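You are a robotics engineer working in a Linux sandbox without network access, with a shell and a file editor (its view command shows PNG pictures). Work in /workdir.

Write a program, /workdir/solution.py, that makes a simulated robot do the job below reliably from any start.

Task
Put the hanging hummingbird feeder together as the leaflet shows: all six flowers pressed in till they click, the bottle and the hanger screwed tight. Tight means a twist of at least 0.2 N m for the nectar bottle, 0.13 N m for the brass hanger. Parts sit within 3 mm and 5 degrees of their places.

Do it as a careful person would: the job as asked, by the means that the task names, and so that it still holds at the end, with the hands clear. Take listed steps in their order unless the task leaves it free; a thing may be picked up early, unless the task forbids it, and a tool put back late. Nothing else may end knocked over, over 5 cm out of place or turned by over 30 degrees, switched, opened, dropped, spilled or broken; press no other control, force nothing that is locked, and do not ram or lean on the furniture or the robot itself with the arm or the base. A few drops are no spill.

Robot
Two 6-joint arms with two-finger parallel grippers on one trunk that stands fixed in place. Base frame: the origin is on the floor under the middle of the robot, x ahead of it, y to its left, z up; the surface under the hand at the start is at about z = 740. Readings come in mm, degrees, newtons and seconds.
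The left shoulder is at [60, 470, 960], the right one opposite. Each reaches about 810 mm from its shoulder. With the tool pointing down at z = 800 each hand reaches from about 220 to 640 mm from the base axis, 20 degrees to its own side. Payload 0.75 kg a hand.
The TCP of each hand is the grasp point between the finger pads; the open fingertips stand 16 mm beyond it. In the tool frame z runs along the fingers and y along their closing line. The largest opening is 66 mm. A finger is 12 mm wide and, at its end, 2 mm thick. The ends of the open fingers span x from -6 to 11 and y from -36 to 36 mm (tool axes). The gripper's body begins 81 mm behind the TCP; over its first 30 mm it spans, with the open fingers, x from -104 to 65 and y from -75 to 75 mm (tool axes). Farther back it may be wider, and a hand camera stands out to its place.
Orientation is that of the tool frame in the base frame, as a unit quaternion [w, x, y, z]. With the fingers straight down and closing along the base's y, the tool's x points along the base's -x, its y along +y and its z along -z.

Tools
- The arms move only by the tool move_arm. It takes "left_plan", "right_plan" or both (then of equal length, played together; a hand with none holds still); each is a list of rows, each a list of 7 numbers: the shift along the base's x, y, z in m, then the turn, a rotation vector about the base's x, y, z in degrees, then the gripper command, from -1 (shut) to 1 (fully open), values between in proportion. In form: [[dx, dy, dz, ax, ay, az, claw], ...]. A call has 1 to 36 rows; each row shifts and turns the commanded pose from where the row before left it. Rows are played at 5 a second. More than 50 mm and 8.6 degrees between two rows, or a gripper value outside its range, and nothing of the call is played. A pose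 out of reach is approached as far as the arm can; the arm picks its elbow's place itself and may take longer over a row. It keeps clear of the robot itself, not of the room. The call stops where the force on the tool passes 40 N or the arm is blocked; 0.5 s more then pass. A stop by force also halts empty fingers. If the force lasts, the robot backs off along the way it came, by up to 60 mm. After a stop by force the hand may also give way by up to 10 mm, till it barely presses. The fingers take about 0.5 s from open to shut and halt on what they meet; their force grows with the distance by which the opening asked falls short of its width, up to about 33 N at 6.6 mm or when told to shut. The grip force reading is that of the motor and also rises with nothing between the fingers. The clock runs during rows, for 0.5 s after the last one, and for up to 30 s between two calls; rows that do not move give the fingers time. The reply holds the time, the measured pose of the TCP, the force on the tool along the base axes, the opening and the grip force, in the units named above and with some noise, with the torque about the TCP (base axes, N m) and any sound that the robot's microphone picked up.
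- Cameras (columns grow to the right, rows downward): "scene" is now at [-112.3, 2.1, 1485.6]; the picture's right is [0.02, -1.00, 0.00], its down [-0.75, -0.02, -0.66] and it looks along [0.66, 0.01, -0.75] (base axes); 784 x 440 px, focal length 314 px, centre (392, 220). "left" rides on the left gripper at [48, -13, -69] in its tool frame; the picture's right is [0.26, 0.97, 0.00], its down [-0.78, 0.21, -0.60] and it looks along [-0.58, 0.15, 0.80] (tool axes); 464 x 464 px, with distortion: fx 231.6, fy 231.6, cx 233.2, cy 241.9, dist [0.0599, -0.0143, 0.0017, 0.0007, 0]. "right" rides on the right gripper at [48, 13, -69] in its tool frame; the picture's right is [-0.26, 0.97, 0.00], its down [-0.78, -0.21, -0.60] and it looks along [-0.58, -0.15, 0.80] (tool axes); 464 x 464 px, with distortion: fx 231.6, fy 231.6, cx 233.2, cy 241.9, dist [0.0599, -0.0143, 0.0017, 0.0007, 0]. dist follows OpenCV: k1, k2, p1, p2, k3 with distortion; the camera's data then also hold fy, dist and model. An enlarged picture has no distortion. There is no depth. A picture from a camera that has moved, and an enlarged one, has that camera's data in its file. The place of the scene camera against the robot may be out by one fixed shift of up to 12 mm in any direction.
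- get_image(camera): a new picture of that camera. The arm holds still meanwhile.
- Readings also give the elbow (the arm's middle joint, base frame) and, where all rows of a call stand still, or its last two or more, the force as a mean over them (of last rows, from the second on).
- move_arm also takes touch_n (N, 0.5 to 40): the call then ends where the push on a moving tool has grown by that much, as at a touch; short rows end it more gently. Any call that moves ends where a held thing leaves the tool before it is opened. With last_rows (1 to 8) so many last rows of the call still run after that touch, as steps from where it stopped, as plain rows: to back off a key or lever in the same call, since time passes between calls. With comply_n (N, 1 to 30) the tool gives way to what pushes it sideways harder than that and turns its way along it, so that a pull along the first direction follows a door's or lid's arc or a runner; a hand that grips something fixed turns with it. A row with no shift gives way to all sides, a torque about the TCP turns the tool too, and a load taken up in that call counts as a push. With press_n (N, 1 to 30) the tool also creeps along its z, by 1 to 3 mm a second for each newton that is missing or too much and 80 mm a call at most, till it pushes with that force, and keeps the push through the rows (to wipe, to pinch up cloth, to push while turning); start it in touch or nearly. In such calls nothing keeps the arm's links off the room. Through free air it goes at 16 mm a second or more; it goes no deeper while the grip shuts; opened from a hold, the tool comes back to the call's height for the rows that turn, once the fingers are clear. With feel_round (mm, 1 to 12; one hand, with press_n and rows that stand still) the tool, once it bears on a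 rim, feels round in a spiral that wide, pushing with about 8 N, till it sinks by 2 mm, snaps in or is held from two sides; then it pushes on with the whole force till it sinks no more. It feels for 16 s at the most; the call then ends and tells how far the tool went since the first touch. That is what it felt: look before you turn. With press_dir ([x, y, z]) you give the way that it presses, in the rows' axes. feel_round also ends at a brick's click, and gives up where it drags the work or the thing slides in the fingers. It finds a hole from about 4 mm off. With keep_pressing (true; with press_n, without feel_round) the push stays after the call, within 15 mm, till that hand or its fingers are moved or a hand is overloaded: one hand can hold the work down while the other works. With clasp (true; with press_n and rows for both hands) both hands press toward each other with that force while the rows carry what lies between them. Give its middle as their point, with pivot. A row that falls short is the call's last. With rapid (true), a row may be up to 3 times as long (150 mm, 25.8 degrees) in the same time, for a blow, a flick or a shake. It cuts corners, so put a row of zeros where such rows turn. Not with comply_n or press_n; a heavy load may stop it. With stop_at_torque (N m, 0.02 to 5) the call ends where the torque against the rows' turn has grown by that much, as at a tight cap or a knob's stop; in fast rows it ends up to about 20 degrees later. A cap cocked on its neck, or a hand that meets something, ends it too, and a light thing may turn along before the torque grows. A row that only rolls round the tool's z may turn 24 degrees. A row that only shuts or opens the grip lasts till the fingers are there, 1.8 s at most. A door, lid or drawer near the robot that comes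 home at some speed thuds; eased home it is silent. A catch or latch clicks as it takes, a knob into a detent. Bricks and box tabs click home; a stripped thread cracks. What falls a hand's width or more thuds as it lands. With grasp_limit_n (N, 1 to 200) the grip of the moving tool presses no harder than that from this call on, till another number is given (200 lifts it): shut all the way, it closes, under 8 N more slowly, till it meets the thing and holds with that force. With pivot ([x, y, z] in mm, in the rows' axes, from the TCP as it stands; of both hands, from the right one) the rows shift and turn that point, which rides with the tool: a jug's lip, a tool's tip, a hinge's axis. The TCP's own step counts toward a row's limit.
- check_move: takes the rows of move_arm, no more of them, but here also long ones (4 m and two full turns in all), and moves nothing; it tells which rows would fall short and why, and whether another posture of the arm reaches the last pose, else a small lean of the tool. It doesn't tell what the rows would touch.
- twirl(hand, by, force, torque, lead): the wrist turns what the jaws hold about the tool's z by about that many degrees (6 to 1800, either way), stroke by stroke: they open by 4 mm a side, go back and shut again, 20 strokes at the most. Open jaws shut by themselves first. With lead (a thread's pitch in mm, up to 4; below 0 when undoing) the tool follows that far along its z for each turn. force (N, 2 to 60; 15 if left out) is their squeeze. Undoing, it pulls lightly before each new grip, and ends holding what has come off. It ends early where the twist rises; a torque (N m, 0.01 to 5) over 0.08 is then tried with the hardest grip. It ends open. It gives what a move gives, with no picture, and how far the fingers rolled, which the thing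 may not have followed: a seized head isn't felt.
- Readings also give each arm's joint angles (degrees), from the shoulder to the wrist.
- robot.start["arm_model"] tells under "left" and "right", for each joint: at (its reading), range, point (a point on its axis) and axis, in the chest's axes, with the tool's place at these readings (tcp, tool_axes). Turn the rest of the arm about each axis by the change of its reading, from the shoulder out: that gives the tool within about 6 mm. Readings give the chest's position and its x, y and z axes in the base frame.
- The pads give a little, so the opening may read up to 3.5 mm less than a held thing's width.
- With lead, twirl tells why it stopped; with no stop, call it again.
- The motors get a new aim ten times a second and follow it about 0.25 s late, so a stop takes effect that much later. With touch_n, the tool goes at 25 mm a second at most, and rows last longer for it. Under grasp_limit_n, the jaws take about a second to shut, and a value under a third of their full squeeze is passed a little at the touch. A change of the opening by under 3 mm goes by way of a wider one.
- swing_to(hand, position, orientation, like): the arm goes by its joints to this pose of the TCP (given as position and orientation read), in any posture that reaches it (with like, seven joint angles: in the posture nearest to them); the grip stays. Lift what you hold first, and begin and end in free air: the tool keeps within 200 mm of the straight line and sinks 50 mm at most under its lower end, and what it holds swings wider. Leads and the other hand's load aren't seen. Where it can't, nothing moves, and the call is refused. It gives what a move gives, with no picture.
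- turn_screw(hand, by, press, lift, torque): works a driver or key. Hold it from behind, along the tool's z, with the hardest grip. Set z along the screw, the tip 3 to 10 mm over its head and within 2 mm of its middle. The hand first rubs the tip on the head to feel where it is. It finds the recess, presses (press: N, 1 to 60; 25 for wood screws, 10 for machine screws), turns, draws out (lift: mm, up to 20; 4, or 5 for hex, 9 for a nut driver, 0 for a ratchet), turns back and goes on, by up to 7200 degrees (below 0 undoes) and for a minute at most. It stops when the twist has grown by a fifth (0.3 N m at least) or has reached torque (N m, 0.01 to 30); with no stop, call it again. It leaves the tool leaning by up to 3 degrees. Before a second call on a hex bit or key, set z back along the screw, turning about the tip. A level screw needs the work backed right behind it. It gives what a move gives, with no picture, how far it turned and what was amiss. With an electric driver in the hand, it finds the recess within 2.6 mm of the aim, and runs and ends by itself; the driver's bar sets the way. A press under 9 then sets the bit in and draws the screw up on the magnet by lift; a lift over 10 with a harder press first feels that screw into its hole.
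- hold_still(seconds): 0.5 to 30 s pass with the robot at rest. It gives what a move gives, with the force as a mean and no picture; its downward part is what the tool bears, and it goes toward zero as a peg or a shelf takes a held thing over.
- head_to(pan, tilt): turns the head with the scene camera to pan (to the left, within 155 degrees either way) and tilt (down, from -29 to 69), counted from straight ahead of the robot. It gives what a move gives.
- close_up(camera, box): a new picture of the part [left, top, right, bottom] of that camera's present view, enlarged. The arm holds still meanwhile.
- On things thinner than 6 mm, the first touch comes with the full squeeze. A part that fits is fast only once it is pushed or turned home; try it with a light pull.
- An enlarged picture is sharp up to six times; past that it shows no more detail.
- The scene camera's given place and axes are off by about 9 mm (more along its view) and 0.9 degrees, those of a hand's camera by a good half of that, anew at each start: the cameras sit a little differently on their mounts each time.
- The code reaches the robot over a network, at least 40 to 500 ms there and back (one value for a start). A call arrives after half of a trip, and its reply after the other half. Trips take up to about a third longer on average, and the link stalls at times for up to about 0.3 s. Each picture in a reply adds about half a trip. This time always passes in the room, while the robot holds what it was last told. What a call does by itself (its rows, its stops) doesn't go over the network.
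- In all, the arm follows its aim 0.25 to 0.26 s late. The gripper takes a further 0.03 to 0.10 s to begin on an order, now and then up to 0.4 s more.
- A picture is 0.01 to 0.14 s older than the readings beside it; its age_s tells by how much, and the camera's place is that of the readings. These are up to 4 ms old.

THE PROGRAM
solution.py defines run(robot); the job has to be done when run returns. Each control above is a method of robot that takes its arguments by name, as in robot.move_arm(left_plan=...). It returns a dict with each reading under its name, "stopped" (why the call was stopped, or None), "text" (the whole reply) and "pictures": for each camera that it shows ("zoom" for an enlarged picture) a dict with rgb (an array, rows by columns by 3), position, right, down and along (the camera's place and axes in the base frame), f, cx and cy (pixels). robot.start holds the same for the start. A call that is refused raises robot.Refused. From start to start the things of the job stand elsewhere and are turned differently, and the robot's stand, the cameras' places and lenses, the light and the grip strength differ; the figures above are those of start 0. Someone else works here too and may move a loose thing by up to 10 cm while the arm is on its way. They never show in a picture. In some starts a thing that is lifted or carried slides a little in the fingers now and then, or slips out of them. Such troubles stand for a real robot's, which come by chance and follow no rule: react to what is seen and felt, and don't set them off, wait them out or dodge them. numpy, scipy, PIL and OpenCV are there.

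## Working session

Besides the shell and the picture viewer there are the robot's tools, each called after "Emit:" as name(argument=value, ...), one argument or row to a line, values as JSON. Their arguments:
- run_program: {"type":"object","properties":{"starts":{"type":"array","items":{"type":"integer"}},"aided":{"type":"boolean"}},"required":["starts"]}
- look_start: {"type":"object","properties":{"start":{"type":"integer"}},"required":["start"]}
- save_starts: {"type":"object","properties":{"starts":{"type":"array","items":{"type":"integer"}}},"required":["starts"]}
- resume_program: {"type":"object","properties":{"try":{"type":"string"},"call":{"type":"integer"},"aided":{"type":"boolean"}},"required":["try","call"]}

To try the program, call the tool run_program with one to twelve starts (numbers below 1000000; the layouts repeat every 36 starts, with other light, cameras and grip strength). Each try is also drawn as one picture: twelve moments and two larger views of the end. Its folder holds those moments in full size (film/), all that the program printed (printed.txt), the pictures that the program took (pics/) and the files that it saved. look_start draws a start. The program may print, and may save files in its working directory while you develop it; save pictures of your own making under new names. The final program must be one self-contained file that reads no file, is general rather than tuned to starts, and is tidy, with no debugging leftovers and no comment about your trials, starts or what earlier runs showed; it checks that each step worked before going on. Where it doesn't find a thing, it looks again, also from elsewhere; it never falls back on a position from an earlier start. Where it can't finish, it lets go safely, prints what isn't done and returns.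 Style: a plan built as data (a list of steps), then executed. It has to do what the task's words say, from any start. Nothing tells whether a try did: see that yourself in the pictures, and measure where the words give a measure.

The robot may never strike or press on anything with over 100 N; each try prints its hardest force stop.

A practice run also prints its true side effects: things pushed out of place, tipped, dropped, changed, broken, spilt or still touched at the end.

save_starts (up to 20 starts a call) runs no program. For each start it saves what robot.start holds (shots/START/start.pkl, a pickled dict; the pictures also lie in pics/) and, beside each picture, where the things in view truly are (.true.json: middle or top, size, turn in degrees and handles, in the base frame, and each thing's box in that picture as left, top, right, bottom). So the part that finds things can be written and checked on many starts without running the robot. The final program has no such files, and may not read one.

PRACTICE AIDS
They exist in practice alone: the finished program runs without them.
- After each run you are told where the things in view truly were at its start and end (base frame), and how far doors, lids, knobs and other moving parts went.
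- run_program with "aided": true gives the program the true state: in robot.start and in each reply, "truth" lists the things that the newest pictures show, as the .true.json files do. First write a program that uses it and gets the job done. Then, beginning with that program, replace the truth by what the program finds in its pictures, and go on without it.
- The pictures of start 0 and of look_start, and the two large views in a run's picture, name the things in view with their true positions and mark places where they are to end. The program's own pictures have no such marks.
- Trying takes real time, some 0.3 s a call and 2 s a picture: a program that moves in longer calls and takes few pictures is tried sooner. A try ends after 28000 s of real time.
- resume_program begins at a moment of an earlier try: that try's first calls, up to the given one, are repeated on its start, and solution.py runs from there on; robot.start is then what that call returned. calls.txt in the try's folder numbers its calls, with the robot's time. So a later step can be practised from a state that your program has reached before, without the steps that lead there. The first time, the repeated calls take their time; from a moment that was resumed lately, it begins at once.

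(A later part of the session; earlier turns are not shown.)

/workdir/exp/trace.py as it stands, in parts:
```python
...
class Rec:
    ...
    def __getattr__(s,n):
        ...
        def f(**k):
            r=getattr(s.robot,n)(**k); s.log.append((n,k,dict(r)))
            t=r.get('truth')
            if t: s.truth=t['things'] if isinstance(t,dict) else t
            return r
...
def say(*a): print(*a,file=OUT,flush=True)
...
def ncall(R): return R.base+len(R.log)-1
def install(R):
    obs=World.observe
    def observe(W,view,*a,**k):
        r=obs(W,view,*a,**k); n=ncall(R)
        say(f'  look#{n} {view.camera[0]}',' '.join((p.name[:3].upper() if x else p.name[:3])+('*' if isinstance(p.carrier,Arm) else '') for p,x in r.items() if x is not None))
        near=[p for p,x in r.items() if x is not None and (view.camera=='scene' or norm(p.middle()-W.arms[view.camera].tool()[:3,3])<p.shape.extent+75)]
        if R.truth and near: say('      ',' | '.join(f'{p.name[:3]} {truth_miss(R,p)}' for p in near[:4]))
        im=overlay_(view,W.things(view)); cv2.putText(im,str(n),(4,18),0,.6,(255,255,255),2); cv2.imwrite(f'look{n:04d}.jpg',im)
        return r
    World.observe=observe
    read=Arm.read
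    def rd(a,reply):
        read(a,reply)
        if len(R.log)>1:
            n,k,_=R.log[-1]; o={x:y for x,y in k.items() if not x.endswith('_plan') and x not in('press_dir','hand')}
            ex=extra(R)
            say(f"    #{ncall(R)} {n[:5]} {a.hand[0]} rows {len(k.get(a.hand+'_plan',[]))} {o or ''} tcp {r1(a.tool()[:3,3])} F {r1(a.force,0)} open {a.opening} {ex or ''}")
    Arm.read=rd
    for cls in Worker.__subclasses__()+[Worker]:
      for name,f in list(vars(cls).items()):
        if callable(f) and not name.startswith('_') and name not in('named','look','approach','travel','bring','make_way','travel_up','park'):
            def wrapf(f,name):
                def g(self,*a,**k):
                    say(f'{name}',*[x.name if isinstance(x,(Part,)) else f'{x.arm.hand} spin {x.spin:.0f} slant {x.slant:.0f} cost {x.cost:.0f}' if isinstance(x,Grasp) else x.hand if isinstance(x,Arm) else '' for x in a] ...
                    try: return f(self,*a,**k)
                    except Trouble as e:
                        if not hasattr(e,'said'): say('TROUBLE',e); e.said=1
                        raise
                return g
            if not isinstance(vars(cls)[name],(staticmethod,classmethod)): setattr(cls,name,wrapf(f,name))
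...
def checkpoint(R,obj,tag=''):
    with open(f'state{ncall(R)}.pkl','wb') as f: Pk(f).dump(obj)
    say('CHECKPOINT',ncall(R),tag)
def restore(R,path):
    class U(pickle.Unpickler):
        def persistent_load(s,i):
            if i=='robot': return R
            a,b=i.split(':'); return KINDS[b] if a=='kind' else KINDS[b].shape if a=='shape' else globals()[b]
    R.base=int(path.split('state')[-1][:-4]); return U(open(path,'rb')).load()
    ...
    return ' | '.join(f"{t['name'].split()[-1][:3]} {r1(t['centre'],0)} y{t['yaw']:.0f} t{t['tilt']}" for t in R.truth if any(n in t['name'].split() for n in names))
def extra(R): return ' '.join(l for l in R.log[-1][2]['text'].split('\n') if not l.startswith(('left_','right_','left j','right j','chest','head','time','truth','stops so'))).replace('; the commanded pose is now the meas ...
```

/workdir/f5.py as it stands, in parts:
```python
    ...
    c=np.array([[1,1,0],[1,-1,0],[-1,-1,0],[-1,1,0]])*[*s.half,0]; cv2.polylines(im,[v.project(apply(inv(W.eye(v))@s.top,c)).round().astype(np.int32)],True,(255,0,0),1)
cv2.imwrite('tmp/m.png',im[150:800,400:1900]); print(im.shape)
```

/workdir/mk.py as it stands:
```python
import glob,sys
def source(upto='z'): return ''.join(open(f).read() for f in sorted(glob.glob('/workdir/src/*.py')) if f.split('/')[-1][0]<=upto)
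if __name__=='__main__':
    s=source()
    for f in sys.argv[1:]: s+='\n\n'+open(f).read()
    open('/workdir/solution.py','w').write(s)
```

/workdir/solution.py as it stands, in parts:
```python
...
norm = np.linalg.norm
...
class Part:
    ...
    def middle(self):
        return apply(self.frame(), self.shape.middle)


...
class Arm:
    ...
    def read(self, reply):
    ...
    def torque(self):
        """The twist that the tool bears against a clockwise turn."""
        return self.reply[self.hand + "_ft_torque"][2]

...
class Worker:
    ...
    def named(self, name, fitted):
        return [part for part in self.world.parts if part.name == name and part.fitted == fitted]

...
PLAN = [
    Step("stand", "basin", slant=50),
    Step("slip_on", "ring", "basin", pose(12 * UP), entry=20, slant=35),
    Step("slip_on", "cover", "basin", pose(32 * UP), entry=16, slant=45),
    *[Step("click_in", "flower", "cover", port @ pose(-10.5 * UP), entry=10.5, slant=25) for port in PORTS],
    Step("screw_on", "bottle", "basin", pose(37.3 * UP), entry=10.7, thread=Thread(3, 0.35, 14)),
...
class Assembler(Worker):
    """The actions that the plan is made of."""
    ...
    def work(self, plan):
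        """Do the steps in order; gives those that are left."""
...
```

```bash
cd /workdir && python3 - <<'EOF'
s=open('exp/trace.py').read()
s=s.replace("s.log.append((n,k,dict(r)))","s.log.append((n,k,{x:y for x,y in r.items() if x!='pictures'}))")
s=s.replace("if t: s.truth=t['things'] if isinstance(t,dict) else t","if t: s.truth=t['things'] if isinstance(t,dict) else t")
s=s.replace("not in('named','look','approach','travel','bring','make_way','travel_up','park')","not in('named','look','approach','travel','bring','make_way','slide','park','held','check','base','goal','landmark','height','clicked','do','work','carry_out','lift','search','turned_along','clear_site','fetch')")
s=s.replace("""else x.hand if isinstance(x,Arm) else ''""","""else x.hand if isinstance(x,Arm) else x.part if isinstance(x,Step) and len(a)==1 else ''""")
s=s.replace("say('TROUBLE',e)","say(f'= TROUBLE @{ncall(R)} in {name}:',e.args[0][:150])")
s=s.replace("""open {a.opening} {ex or ''}")""","""T {a.torque()} open {a.opening} {ex or ''}")""")
s=s.replace("cv2.imwrite(f'look{n:04d}.jpg',im)","cv2.imwrite(f'look{n:04d}.jpg',im,[1,80])")
s+='''
def extra(R): return ' '.join(l for l in R.log[-1][2]['text'].split('\\n') if not l.startswith(('left_','right_','left j','right j','chest','head','time','truth','stops so'))).replace('; the commanded pose is now the measured one','').replace('tool went since the first touch','went').replace(' (left hand)','').replace(' (right hand)','')[:170]
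'''
open('exp/trace.py','w').write(s)
EOF
cat > exp/full.py <<'EOF'
RESUME=None
def true_rel(R,p):
    T=[t for t in R.truth if p.name in t['name'].split()]; B=[t for t in R.truth if 'basin' in t['name'] or 'cover' in t['name'] and p.name not in('cover','ring','basin')]
    if not T or not B: return '?'
    t=min(T,key=lambda t:norm(p.middle()-t['centre'])); d=np.array(t['centre'])-B[0]['centre']
    return f"r{norm(d[:2]):.0f}z{t['centre'][2]:.0f}t{t['tilt']}"
def run(robot):
    R=Rec(robot); install(R); first=0
    if RESUME:
        w,first=restore(R,RESUME)
        for a in w.arms: a.reply=robot.start
    else: w=Assembler(R)
    do=w.do; h=Assembler.height
    def height(s,p,st):
        v=h(s,p,st); say(f'   height {v:.1f} entry {st.entry} true {true_rel(R,p)}'); return v
    Assembler.height=height
    def step(st):
        k=next(i for i,x in enumerate(PLAN) if x is st); w.__dict__.pop('do'); checkpoint(R,(w,k),st.part); w.do=step
        n=ncall(R); ok=do(st); p=w.named(st.part,True)
        say(f"= {st.part} {'ok' if ok else 'FAILED'} {n}-{ncall(R)}",*[true_rel(R,q) for q in p]); return ok
    w.do=step
    try: say('= left',[s.part for s in w.work(PLAN[first:])],f'cpu {time.process_time():.0f}')
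    except Exception: say('= CRASH',traceback.format_exc()[-900:].replace('\n','\n= '))
EOF
cat > sum.sh <<'EOF'
#!/bin/bash
# sum.sh NNN...: summary lines of the traces
for n in "$@"; do for d in /workdir/runs/${n}_start*; do echo "## $(basename $d)"; grep '^=' $d/trace.txt | cut -c3-230 | awk '/^flower ok/{f=f" "$3; l=$0; next} {if(f){sub(/^flower ok [0-9-]*/,"",l); printf "flowers%s%s; ",f,l; f=""} printf "%s%s",$0,(/ ok /?"; ":"\n")} END{if(f) print "flowers" f}'; done; done
EOF
chmod +x sum.sh; python3 mk.py exp/trace.py exp/full.py && python3 -m pyflakes solution.py 2>/dev/null | head
```

```text
(no output)
```

Emit:
run_program(
  starts=[5,15,10],
  aided=true,
)

```text
start 5: the program ran to its end; ended at 391 s after 224 calls; force stops 0; side effects: none; picture: runs/023_start5/film.png
truly, at the start (base frame, mm): feeder basin middle [418.0, 384.0, 764.0], turned 7.0 degrees; perch ring middle [402.0, 635.0, 763.0], turned -89.0 degrees; feeder cover middle [362.0, 96.0, 758.0], turned -90.0 degrees; ant moat middle [353.0, 219.0, 753.0], turned 162.0 degrees; feeder flower middle [460.0, -114.0, 749.0], turned -167.0 degrees; feeder flower middle [455.0, 125.0, 758.0], turned 41.0 degrees; feeder flower middle [418.0, -98.0, 749.0], turned 130.0 degrees; feeder flower middle [482.0, 218.0, 749.0], turned 176.0 degrees; feeder flower middle [540.0, 215.0, 749.0], turned 145.0 degrees; feeder flower middle [245.0, -56.0, 749.0], turned -101.0 degrees; nectar bottle middle [268.0, 360.0, 821.0], turned -165.0 degrees; brass hanger middle [546.0, 10.0, 770.0], turned -118.0 degrees; right feeder parts board middle [418.0, 46.0, 752.0], turned -90.0 degrees; left feeder parts board middle [402.0, 635.0, 749.0], turned -89.0 degrees
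truly, at the end (base frame, mm): feeder basin middle [418.0, 384.0, 764.0], turned 7.0 degrees; perch ring middle [419.0, 384.0, 756.0], turned -117.0 degrees; feeder cover middle [362.0, 83.0, 758.0], turned -78.0 degrees; ant moat middle [353.0, 219.0, 753.0], turned 162.0 degrees; feeder flower middle [460.0, -114.0, 749.0], turned -167.0 degrees; feeder flower middle [455.0, 125.0, 758.0], turned 41.0 degrees; feeder flower middle [418.0, -98.0, 749.0], turned 130.0 degrees; feeder flower middle [482.0, 218.0, 749.0], turned 176.0 degrees; feeder flower middle [540.0, 215.0, 749.0], turned 145.0 degrees; feeder flower middle [245.0, -56.0, 749.0], turned -101.0 degrees; nectar bottle middle [268.0, 360.0, 821.0], turned -165.0 degrees; brass hanger middle [546.0, 10.0, 770.0], turned -118.0 degrees; left feeder parts board middle [402.0, 635.0, 749.0], turned -89.0 degrees
cover onto basin: the basin is not where it was
cover onto basin: the basin is not where it was
cover onto basin: the basin is not where it was
cover onto basin: the basin is not where it was
cover onto basin: the basin is not where it was

start 15: the program ran to its end; ended at 378 s after 199 calls; force stops 0; side effects: none; picture: runs/023_start15/film.png
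truly, at the start (base frame, mm): feeder basin middle [436.0, 331.0, 764.0], turned -163.0 degrees; perch ring middle [438.0, 555.0, 763.0], turned -91.0 degrees; feeder cover middle [354.0, 95.0, 758.0], turned -90.0 degrees; ant moat middle [504.0, 27.0, 762.0], turned 149.0 degrees; feeder flower middle [456.0, -52.0, 758.0], turned -63.0 degrees; feeder flower middle [534.0, 112.0, 758.0], turned -175.0 degrees; feeder flower middle [328.0, -97.0, 749.0], turned 61.0 degrees; feeder flower middle [262.0, 193.0, 749.0], turned 159.0 degrees; feeder flower middle [256.0, -40.0, 749.0], turned -94.0 degrees; feeder flower middle [498.0, 215.0, 749.0], turned -75.0 degrees; nectar bottle middle [571.0, 211.0, 821.0], turned 7.0 degrees; brass hanger middle [258.0, 82.0, 761.0], turned -86.0 degrees; right feeder parts board middle [410.0, 45.0, 752.0], turned -90.0 degrees; left feeder parts board middle [438.0, 555.0, 749.0], turned -91.0 degrees; red sock middle [645.0, -153.0, 748.0], its own corners (two of the hem, then the upper outer ends) [[503.0, -121.0, 752.0], [639.0, -219.0, 748.0], [796.0, -141.0, 751.0], [768.0, -92.0, 756.0]], the middle of its top edge [616.0, -149.0, 746.0], 100% lying open; red sock middle [645.0, -149.0, 742.0], its own corners (two of the hem, then the upper outer ends) [[502.0, -117.0, 744.0], [639.0, -216.0, 742.0], [797.0, -138.0, 743.0], [767.0, -86.0, 745.0]], the middle of its top edge [616.0, -145.0, 741.0], 100% lying open
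truly, at the end (base frame, mm): feeder basin middle [436.0, 331.0, 764.0], turned -163.0 degrees; perch ring middle [437.0, 332.0, 756.0], turned -125.0 degrees; feeder cover middle [435.0, 778.0, 749.0], turned 3.0 degrees; ant moat middle [504.0, 27.0, 762.0], turned 149.0 degrees; feeder flower middle [456.0, -52.0, 758.0], turned -63.0 degrees; feeder flower middle [534.0, 112.0, 758.0], turned -175.0 degrees; feeder flower middle [328.0, -97.0, 749.0], turned 61.0 degrees; feeder flower middle [262.0, 193.0, 749.0], turned 159.0 degrees; feeder flower middle [256.0, -40.0, 749.0], turned -94.0 degrees; feeder flower middle [498.0, 215.0, 749.0], turned -75.0 degrees; nectar bottle middle [571.0, 211.0, 821.0], turned 7.0 degrees; brass hanger middle [258.0, 82.0, 761.0], turned -86.0 degrees; left feeder parts board middle [438.0, 555.0, 749.0], turned -91.0 degrees
cover onto basin: the basin is not where it was
cover onto basin: the cover is not where it was
cover onto basin: the basin is not where it was
cover onto basin: the basin is not where it was
cover onto basin: the basin is not where it was

start 10: the program ran to its end; ended at 1198 s after 582 calls; force stops 2, the hardest at 44 N; side effects: none; picture: runs/023_start10/film.png
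truly, at the start (base frame, mm): feeder basin middle [285.0, 280.0, 764.0], turned 54.0 degrees; perch ring middle [345.0, 631.0, 763.0], turned -89.0 degrees; feeder cover middle [260.0, 99.0, 758.0], turned -90.0 degrees; ant moat middle [398.0, 22.0, 762.0], turned 38.0 degrees; feeder flower middle [294.0, -134.0, 749.0], turned -46.0 degrees; feeder flower middle [437.0, 110.0, 758.0], turned -71.0 degrees; feeder flower middle [490.0, 183.0, 749.0], turned -102.0 degrees; feeder flower middle [519.0, 95.0, 749.0], turned -56.0 degrees; feeder flower middle [418.0, 178.0, 749.0], turned -123.0 degrees; feeder flower middle [364.0, 138.0, 758.0], turned -174.0 degrees; nectar bottle middle [498.0, 409.0, 821.0], turned 49.0 degrees; brass hanger middle [353.0, -186.0, 761.0], turned -54.0 degrees; right feeder parts board middle [360.0, 45.0, 752.0], turned -90.0 degrees; left feeder parts board middle [345.0, 631.0, 749.0], turned -89.0 degrees; red sock middle [595.0, -153.0, 748.0], its own corners (two of the hem, then the upper outer ends) [[453.0, -121.0, 752.0], [589.0, -219.0, 748.0], [746.0, -141.0, 751.0], [718.0, -93.0, 756.0]], the middle of its top edge [566.0, -149.0, 746.0], 100% lying open; red sock middle [595.0, -149.0, 742.0], its own corners (two of the hem, then the upper outer ends) [[452.0, -117.0, 744.0], [589.0, -216.0, 742.0], [747.0, -138.0, 743.0], [717.0, -86.0, 745.0]], the middle of its top edge [566.0, -145.0, 741.0], 100% lying open
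truly, at the end (base frame, mm): feeder basin middle [541.0, 480.0, 764.0], turned -74.0 degrees; perch ring middle [542.0, 481.0, 756.0], turned 111.0 degrees; feeder cover middle [540.0, 479.0, 781.0], turned -89.0 degrees; ant moat middle [397.0, 23.0, 762.0], turned 39.0 degrees; feeder flower middle [578.0, 502.0, 776.0], turned 58.0 degrees; feeder flower middle [542.0, 435.0, 776.0], turned 83.0 degrees; feeder flower middle [503.0, 456.0, 776.0], turned 22.0 degrees; feeder flower middle [579.0, 458.0, 776.0], turned -31.0 degrees; feeder flower middle [502.0, 500.0, 776.0], turned -82.0 degrees; feeder flower middle [539.0, 523.0, 776.0], turned 149.0 degrees; nectar bottle middle [541.0, 480.0, 858.0], turned 28.0 degrees; brass hanger middle [353.0, -186.0, 761.0], turned -54.0 degrees; left feeder parts board middle [345.0, 631.0, 749.0], turned -89.0 degrees
cover onto basin: the basin is not where it was
flower onto cover: the cover is not where it was
bottle onto basin: the bottle does not come tight
while setting the bottle down: the left arm was stopped: stopped in row 5 (left hand): the force on the tool passed its limit at 42 N (the readings are from after the stop); the commanded pose is now the measured one
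bottle onto basin: the bottle is not where it was
bottle onto basin: no loose bottle is to be seen
bottle onto basin: the cover is not where it was
while setting the bottle down: the left arm was stopped: stopped in row 3 (left hand): the force on the tool passed its limit at 44 N (the readings are from after the stop); the commanded pose is now the measured one
bottle onto basin: the bottle is not where it was
```

```bash
cd /workdir && ./sum.sh 023
```

```text
## 023_start10
basin ok 0-23 r0z764t0; ring ok 23-46 r1z756t0; TROUBLE @58 in hover: the basin is not where it was
cover ok 46-106 r0z781t0; flowers 106-128 128-153 r44z776t0 r44z776t0; TROUBLE @165 in hover: the cover is not where it was
flowers 153-215 215-244 244-274 274-309 r45z776t0 r44z776t0 r44z776t0 r44z776t0 r44z776t0 r45z776t0; TROUBLE @464 in screw_on: the bottle does not come tight
TROUBLE @469 in set_down: the left arm was stopped: stopped in row 5 (left hand): the force on the tool passed its limit at 42 N (the readings are from after the stop); the com
TROUBLE @485 in pick: the bottle is not where it was
TROUBLE @531 in screw_on: no loose bottle is to be seen
TROUBLE @555 in hover: the cover is not where it was
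TROUBLE @561 in set_down: the left arm was stopped: stopped in row 3 (left hand): the force on the tool passed its limit at 44 N (the readings are from after the stop); the com
TROUBLE @577 in pick: the bottle is not where it was
bottle FAILED 309-577
left ['bottle', 'moat', 'hanger'] cpu 229
## 023_start15
basin ok 0-23 r0z764t0; ring ok 23-50 r1z756t0; TROUBLE @63 in hover: the basin is not where it was
TROUBLE @89 in pick: the cover is not where it was
TROUBLE @115 in hover: the basin is not where it was
TROUBLE @149 in hover: the basin is not where it was
TROUBLE @185 in hover: the basin is not where it was
cover FAILED 50-185
left ['cover', 'flower', 'flower', 'flower', 'flower', 'flower', 'flower', 'bottle', 'moat', 'hanger'] cpu 79
## 023_start5
basin ok 0-23 r0z764t0; ring ok 23-51 r1z756t0; TROUBLE @64 in hover: the basin is not where it was
TROUBLE @100 in hover: the basin is not where it was
TROUBLE @137 in hover: the basin is not where it was
TROUBLE @173 in hover: the basin is not where it was
TROUBLE @210 in hover: the basin is not where it was
cover FAILED 51-210
left ['cover', 'flower', 'flower', 'flower', 'flower', 'flower', 'flower', 'bottle', 'moat', 'hanger'] cpu 86
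```

```bash
cd /workdir && cat > lk.py <<'EOF'
import sys,cv2,numpy as np
# lk.py RUN:n,n,.. ...  -> tmp/m.png
ims=[]
for a in sys.argv[1:]:
    r,ns=a.split(':'); r=r.replace('_','_start')
    for n in ns.split(','):
        im=cv2.imread(f'runs/{r}/look{int(n):04d}.jpg'); h,w=im.shape[:2]
        ims.append(cv2.resize(im,(400,400),interpolation=cv2.INTER_AREA) if w<500 else cv2.resize(im[60:800,300:1800],(800,400),interpolation=cv2.INTER_AREA))
rows=[[]]
for im in ims:
    if sum(i.shape[1] for i in rows[-1])+im.shape[1]>1600: rows.append([])
    rows[-1].append(im)
W=max(sum(i.shape[1] for i in r) for r in rows)
cv2.imwrite('tmp/m.png',np.vstack([np.pad(np.hstack(r),((0,0),(0,W-sum(i.shape[1] for i in r)),(0,0))) for r in rows]))
EOF
grep -v 'move_ [lr] rows [0-9]*  tcp.*open [0-9.]* $' runs/023_start10/trace.txt | sed -n '/CHECKPOINT 106/,/TROUBLE @165/p' | cut -c1-250; python3 lk.py 023_5:64 023_15:89 023_10:159,165
```

```text
CHECKPOINT 106 flower
click_in flower @106 cpu 61
pick flower left spin 12 slant 0 cost 1 @106 cpu 63
  look#108 l RIN MOA FLO FLO FLO FLO FLO
       flo [2.9,-1.1,-0.1] tilt 0.0/0
  look#110 l MOA FLO flo FLO FLO
       flo [2.9,-1.0,-0.1] tilt 0.0/0 | flo [4.7,-0.2,0.2] tilt 0.1/0 | flo [3.0,-0.7,-0.1] tilt 0.1/0
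  look#116 l rin FLO* FLO flo FLO
       flo [3.3,-1.3,-1.1] tilt 1.5/1
hover flower  @116 cpu 65
  look#118 l RIN BOT bas COV FLO* FLO
       rin [2.9,-0.9,-0.1] tilt 0.3/0 | bas [2.0,-1.4,0.0] tilt 0.4/0 | cov [1.7,-1.6,0.3] tilt 0.8/0 | flo [2.8,-1.4,-0.5] tilt 1.5/2
  look#121 l RIN BOT bas COV FLO*
       rin [3.0,-0.8,-0.2] tilt 0.3/0 | bas [2.0,-1.3,0.0] tilt 0.6/0 | cov [1.6,-1.7,0.4] tilt 1.0/0 | flo [2.5,-1.0,0.0] tilt 1.3/3
  look#123 l RIN BOT bas COV FLO*
       rin [3.1,-0.8,-0.3] tilt 0.2/0 | bas [2.0,-1.3,0.1] tilt 0.7/0 | cov [1.5,-1.7,0.4] tilt 1.3/0 | flo [2.3,-1.0,0.3] tilt 1.6/3
    #124 move_ l rows 16 {'press_n': 10, 'feel_round': 3} tcp [252.3,258.6,793.3] F [-1.0,1.0,6.0] T 0.04 open 20.9 the left went: [-0.2, 0.2, -1.0] heard: snap stopped in row 11: it sank and bears again, or is held from two sides
    #125 move_ l rows 4 {'press_n': 1} tcp [252.3,258.5,793.3] F [-1.0,2.0,2.0] T 0.01 open 20.9 
release flower cover @125 cpu 67
confirm flower  left @127 cpu 67
  look#128 l RIN BOT bas COV FLO
       rin [2.1,-1.0,-0.3] tilt 0.2/0 | bas [2.0,-1.6,0.1] tilt 0.7/0 | cov [1.5,-2.0,0.5] tilt 1.4/0 | flo [2.0,-1.2,1.4] tilt 1.1/0
= flower ok 106-128 r44z776t0
CHECKPOINT 128 flower
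click_in flower @128 cpu 68
pick flower left spin 288 slant 0 cost 2 @128 cpu 72
  look#130 l RIN MOA HAN FLO FLO FLO FLO FLO
       flo [2.9,-0.8,-0.1] tilt 0.1/0
  look#132 l MOA HAN FLO FLO flo FLO FLO
       flo [2.5,-0.6,0.0] tilt 0.1/0 | flo [5.1,-0.9,0.2] tilt 0.1/0 | flo [3.0,-0.8,-0.1] tilt 0.1/0
  look#138 l MOA FLO flo FLO*
       flo [5.1,-0.9,0.2] tilt 0.1/0 | flo [3.0,-0.2,-0.1] tilt 0.8/1
hover flower  @138 cpu 74
  look#140 l RIN bas COV FLO FLO*
       rin [1.5,-1.1,-0.2] tilt 0.3/0 | bas [1.6,-1.8,0.0] tilt 0.7/0 | cov [1.4,-2.3,0.3] tilt 1.3/0 | flo [1.5,-1.5,0.5] tilt 1.4/0
  look#143 l RIN bas COV FLO FLO*
       rin [1.3,-1.0,-0.2] tilt 0.2/0 | bas [1.7,-1.8,0.0] tilt 0.8/0 | cov [1.6,-2.4,0.3] tilt 1.4/0 | flo [1.7,-1.6,0.5] tilt 1.4/0
  look#148 l RIN bas COV flo FLO*
       rin [1.2,-1.0,-0.2] tilt 0.2/0 | bas [1.6,-1.8,0.0] tilt 0.8/0 | cov [1.6,-2.5,0.3] tilt 1.4/0 | flo [1.7,-1.6,0.5] tilt 1.4/0
    #149 move_ l rows 16 {'press_n': 10, 'feel_round': 3} tcp [293.1,238.7,793.9] F [-2.0,0.0,2.0] T 0.0 open 20.9 the left went: [3.3, 3.8, -8.5] heard: snap stopped in row 16: it sank and bears again, or is held from two sides
    #150 move_ l rows 4 {'press_n': 1} tcp [293.1,238.6,794.1] F [-2.0,1.0,2.0] T 0.03 open 20.9 
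release flower cover @150 cpu 77
confirm flower  left @152 cpu 77
  look#153 l RIN bas cov flo FLO
       rin [1.5,-1.0,-0.2] tilt 0.2/0 | bas [1.9,-1.8,0.0] tilt 0.8/0 | cov [0.9,-2.5,0.3] tilt 1.4/0 | flo [-0.5,1.5,0.7] tilt 1.4/0
= flower ok 128-153 r44z776t0 r44z776t0
CHECKPOINT 153 flower
click_in flower @153 cpu 77
pick flower left spin 288 slant 0 cost 2 @153 cpu 80
  look#155 l FLO FLO
       flo [3.3,-1.0,0.0] tilt 0.1/0
  look#157 l FLO FLO
       flo [3.3,-1.0,0.0] tilt 0.2/0
  look#163 l FLO* flo FLO
       flo [3.3,-1.0,-0.5] tilt 0.5/1
hover flower  @163 cpu 81
  look#165 l RIN cov FLO FLO*
       rin [1.3,-1.6,-0.2] tilt 0.2/0 | cov [0.8,-3.1,0.2] tilt 1.3/0 | flo [1.7,-1.4,0.2] tilt 4.3/4
= TROUBLE @165 in hover: the cover is not where it was[ WARN:0@0.020] global loadsave.cpp:275 findDecoder imread_('runs/023_start10/look0159.jpg'): can't open/read file: check file path/integrity
Traceback (most recent call last):
  File "/workdir/lk.py", line 7, in <module>
    im=cv2.imread(f'runs/{r}/look{int(n):04d}.jpg'); h,w=im.shape[:2]
                                                         ^^^^^^^^
AttributeError: 'NoneType' object has no attribute 'shape'
```

View /workdir/tmp/m.png

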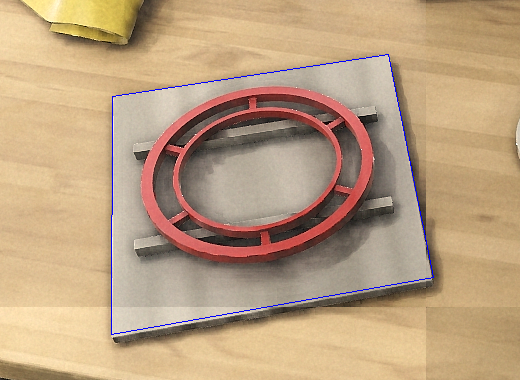

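```bash
cd /workdir; wc src/*.py exp/trace.py exp/full.py; cat src/j_job.py
```

```text
   143    560   4723 src/a_geom.py
   104    772   5722 src/b_shape.py
    60    444   3040 src/c_parts.py
   234   1606  13317 src/d_view.py
   104    487   4241 src/e_belief.py
   145    763   7074 src/f_arm.py
   361   2319  20202 src/g_world.py
   287   1991  15677 src/h_plan.py
   211    855   8858 src/i_skills.py
   270   1219  11685 src/j_job.py
    84    450   5418 exp/trace.py
    23    117   1247 exp/full.py
  2026  11583 101204 total


# ------------------------------------------------------------------- the job

class Thread(NamedTuple):
    turns: float   # about how many it takes
    torque: float  # N m to tighten to, with a margin over what counts as tight
    press: float   # N that keep the feeder from turning along


class Step(NamedTuple):
    action: str
    part: str
    onto: str = "table"
    seat: np.ndarray = np.eye(4)  # the part's final pose in the frame of what it goes onto
    entry: float = 0.0            # the height over the seat at which the two first meet
    slant: float = 0.0            # how far the fingers may slant against its axis
    thread: Thread = None


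PLAN = [
    Step("stand", "basin", slant=50),
    Step("slip_on", "ring", "basin", pose(12 * UP), entry=20, slant=35),
    Step("slip_on", "cover", "basin", pose(32 * UP), entry=16, slant=45),
    *[Step("click_in", "flower", "cover", port @ pose(-10.5 * UP), entry=10.5, slant=25) for port in PORTS],
    Step("screw_on", "bottle", "basin", pose(37.3 * UP), entry=10.7, thread=Thread(3, 0.35, 14)),
    Step("slip_on", "moat", "bottle", pose(124.5 * UP), entry=37.5, slant=35),
    Step("screw_on", "hanger", "bottle", pose(149.5 * UP), entry=12.5, thread=Thread(4, 0.22, 10)),
]


class Assembler(Worker):
    """The actions that the plan is made of."""

    ATTEMPTS = 5

    def base(self, step):
        return self.named(step.onto, True)[0]

    def goal(self, step):
        base = self.base(step)
        seat = base.frame() @ step.seat

        def liking(arm, tool):
            """A screw wants the wrist wound back, a flower the camera turned to the cover."""
            if step.thread:
                return 0.2 * (arm.kinematics.joints(tool)[5] + 170)
            return 0.2 * (norm(step.seat[:2, 3]) + tool[:2, 0] @ (base.frame() - seat)[:2, 3])

        return Goal(seat, step.slant, liking)

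    def clear_site(self):
        """Move small parts out of the place that the ring will take."""
        for part in list(self.world.parts):
            if not part.fitted and part.shape.radius < 30 and self.planner.in_the_way(part, self.planner.site[None]):
                move = self.planner.relay(part, self.planner.grasps(part))
                if move.part:
                    self.carry_out(move)

    def hover(self, part, step):
        """Bring a held part just over the place where it goes in; gives its seat at the turn chosen."""
        arm, base, goal = part.carrier, self.base(step), self.goal(step)
        _, best = self.planner.placing(part, arm, inv(part.local()), goal.frames(), goal.liking)
        if best is None:
            raise Trouble(f"the {part.name} cannot be brought to its place as it is held")
        seat = inv(base.frame()) @ best @ pose(-4 * UP)
        self.travel(arm, shifted(best, UP * (step.entry + 26)) @ inv(part.local()))
        part.loosen(variance(1.0, 2.0))
        base.root().loosen(variance((1, 1, 0.1), (0.1, 0.1, 1)))
        for part_of_feeder in self.world.parts:
            if part_of_feeder.fitted and part_of_feeder.name in ("ring", "cover"):
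                part_of_feeder.loosen(variance(0.2, (0.1, 0.1, 3)))
        self.look(arm, part, self.landmark(step))
        for height, tolerance in ((12, 1.5), (5, 0.7)):
            self.bring(part, base.frame() @ seat, step.entry + height, tolerance=tolerance)
            self.look(arm, part)
        return seat

    def landmark(self, step):
        """The part by which the place of a step is seen; the cover hides the basin."""
        covers = self.named("cover", True)
        return covers[0] if covers and step.onto == "basin" else self.base(step)

    def height(self, part, step):
        """How far a part is over its seat."""
        return (inv(self.base(step).frame() @ step.seat) @ part.frame())[2, 3]

    def lower_in(self, part, step, depth):
        """Lower a held part till it is so deep in; feel round for the way if it bears on the rim."""
        arm = part.carrier
        for _ in range(3):
            seat = self.hover(part, step)
            arm.press(3, min(36, int(12 + step.entry / 1.5)))
            if self.height(part, step) > step.entry - max(depth, 4):
                arm.press(5, 36, feel_round=3)
            part.loosen(variance(1.0, 2.0))
            self.look(arm, part)
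            if self.height(part, step) < step.entry - depth:
                return seat
            self.slide(arm, 15 * UP)
        raise Trouble(f"the {part.name} does not go onto the {step.onto}")

    def confirm(self, part, step, arm):
        """See that a part that was let go sits in its seat, and count it as fitted."""
        base, yaw = self.base(step), heading((inv(step.seat) @ part.local())[:3, 0])
        seat = step.seat @ pose(axes=about_z(yaw))
        part.put(base.frame() @ seat, variance((1, 1, 2.5), (2, 2, 6)), base)
        base.root().loosen(variance((2, 2, 0.1), (0.1, 0.1, 2)))
        seen = self.look(arm)[part]
        miss = difference(seat, part.local(), part.shape.middle)
        if seen and (miss[2] > 3.5 or norm(miss[3:5]) > 4.5 + 20 / part.shape.radius):
            part.put(part.frame(), variance(2.0, 3.0))
            raise Trouble(f"the {part.name} does not sit in its place")
        part.put(base.frame() @ seat @ pose(axes=about_z(miss[5])), variance(0.4, (0.3, 0.3, 4)), base)
        part.fitted = True

    # actions

    def stand(self, step):
        """Stand the basin where there is room and where one hand can do all the fitting."""
        basin = self.search(step.part)[0]
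        self.planner.choose_site(basin)
        self.clear_site()
        if norm((basin.frame()[:3, 3] - self.planner.site)[:2]) > 8:
            goal = Goal(pose(self.planner.site), step.slant)
            basin = self.fetch(step.part, goal)
            _, frame = self.planner.placing(basin, basin.carrier, inv(basin.local()), goal.frames())
            if frame is None:
                raise Trouble("the basin cannot be brought to its place as it is held")
            self.set_down(basin, frame)
        basin.fitted = True

    def slip_on(self, step):
        self.planner.site = self.base(step).frame()[:3, 3]
        if step.onto == "basin":
            self.clear_site()
        part = self.fetch(step.part, self.goal(step))
        arm = part.carrier
        self.lower_in(part, step, 7)
        arm.press(1, 4)
        self.release(part, self.base(step))
        self.confirm(part, step, arm)

    def click_in(self, step):
        flower = self.fetch(step.part, self.goal(step))
        arm = flower.carrier
        for _ in range(3):
            self.hover(flower, step)
            arm.press(10, 16, feel_round=3)
            clicked = self.clicked(arm)
            arm.press(1, 4)
            if clicked:
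                break
            flower.loosen(variance(1.5, 3.0))
            self.look(arm, flower)
            if self.height(flower, step) < step.entry - 4:
                break
            self.slide(arm, 15 * UP)
        else:
            raise Trouble("the flower does not go into its port")
        self.release(flower, self.base(step))
        if not clicked:
            self.poke(flower, step, arm)
        self.confirm(flower, step, arm)

    def clicked(self, arm):
        return any(sound in str(arm.reply.get("heard")) for sound in ("snap", "click"))

    def poke(self, flower, step, arm):
        """Press a flower that stands in its port home with the shut fingertips."""
        self.look(arm)
        arm.grip(0)
        top = apply(self.base(step).frame() @ step.seat, UP * (flower.shape.height + 8))
        self.approach(arm, shifted(arm.tool(), top - apply(arm.tool(), FINGERTIP)), tolerance=1.2)
        for force in (12, 22):
            arm.press(force, 10)
            if self.clicked(arm):
                break
        self.slide(arm, 35 * UP)
        arm.grip(WIDE_OPEN)

    def screw_on(self, step):
        part, base, thread = self.fetch(step.part, self.goal(step)), self.base(step), step.thread
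        arm = part.carrier
        self.lower_in(part, step, -1)
        for stroke in range(int(thread.turns * 1.3) + 5):
            tight = self.stroke(part, thread, stroke * 0.7 + 1.5 > thread.turns)
            part.loosen(variance(1.0, 2.0))
            self.turned_along(base)
            self.look(arm, part)
            height = self.height(part, step)
            if height > step.entry - 0.5:
                raise Trouble(f"the thread of the {part.name} does not take")
            arm.press(1, 4)
            self.release(part, base)
            if tight:
                return self.confirm(part, step, arm)
            seat = step.seat @ pose(UP * height, about_z(heading(part.local()[:3, 0])))
            part.put(base.frame() @ seat, variance((0.5, 0.5, 1.5), (0.5, 0.5, 8)), base)
            self.regrip(part, step, arm)
        raise Trouble(f"the {part.name} does not come tight")

    def stroke(self, part, thread, may_be_home):
        """Turn a held screw as far as the wrist goes; true once it bears the full twist."""
        arm = part.carrier
        stopped = arm.twist(part.middle(), 125 - arm.q[5], 8, 3, 0.11)
        if not (stopped or may_be_home or arm.torque() > 0.08):
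            return False
        arm.press(thread.press, 5)
        arm.twist(part.middle(), 165 - arm.q[5] if stopped is None else min(60, 165 - arm.q[5]), 2.5,
                  thread.press, thread.torque)
        return arm.torque() > 0.8 * thread.torque

    def turned_along(self, base):
        """Allow for the whole feeder having been dragged and turned."""
        base.root().loosen(variance((4, 4, 0.5), (0.5, 0.5, 5)))
        for part in self.world.parts:
            if part.fitted and part.name in ("ring", "cover"):
                part.loosen(variance(0.2, (0.1, 0.1, 20)))

    def regrip(self, part, step, arm):
        """Wind the wrist back and take hold again."""
        self.check(arm, arm.follow(arm.arc(arm.q, np.r_[arm.q[:5], -155]), settle=1))
        self.look(arm, part)
        spin = heading(-(inv(part.frame()) @ arm.tool())[:3, 0])
        opening = min(WIDE_OPEN, part.kind.width + 12)
        self.pick(part, Grasp(0, arm, grasp_frame(part.kind, spin, 0), spin, 0, 1, opening), standoff=0)

    # running the plan

    def recover(self, trouble):
        """Free the hands and take a fresh look at everything."""
        for part in trouble.args[1:]:
            if part in self.world.parts and not part.carrier and not part.fitted:
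                self.world.refuted.append((part.kind, part.frame()))
                self.world.parts.remove(part)
        self.let_go()
        self.survey()

    def do(self, step):
        trouble = Trouble("")
        for attempt in range(self.ATTEMPTS):
            try:
                if attempt:
                    self.recover(trouble)
                if not self.world.parts:
                    self.survey()
                getattr(self, step.action)(step)
                return True
            except (Trouble, self.robot.Refused) as error:
                trouble = Trouble(*error.args)
                print(f"{step.part} onto {step.onto}:", error.args[0])
        return False

    def work(self, plan):
        """Do the steps in order; gives those that are left."""
        left = list(itertools.dropwhile(self.do, plan))
        with contextlib.suppress(Trouble):
            self.let_go()
            for arm in self.arms:
                self.park(arm)
        return left


def run(robot):
    left = Assembler(robot).work(PLAN)
    if left:
        print("Not done:", ", ".join(f"{step.part} onto {step.onto}" for step in left))
    else:
        print("The feeder is put together.")
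```

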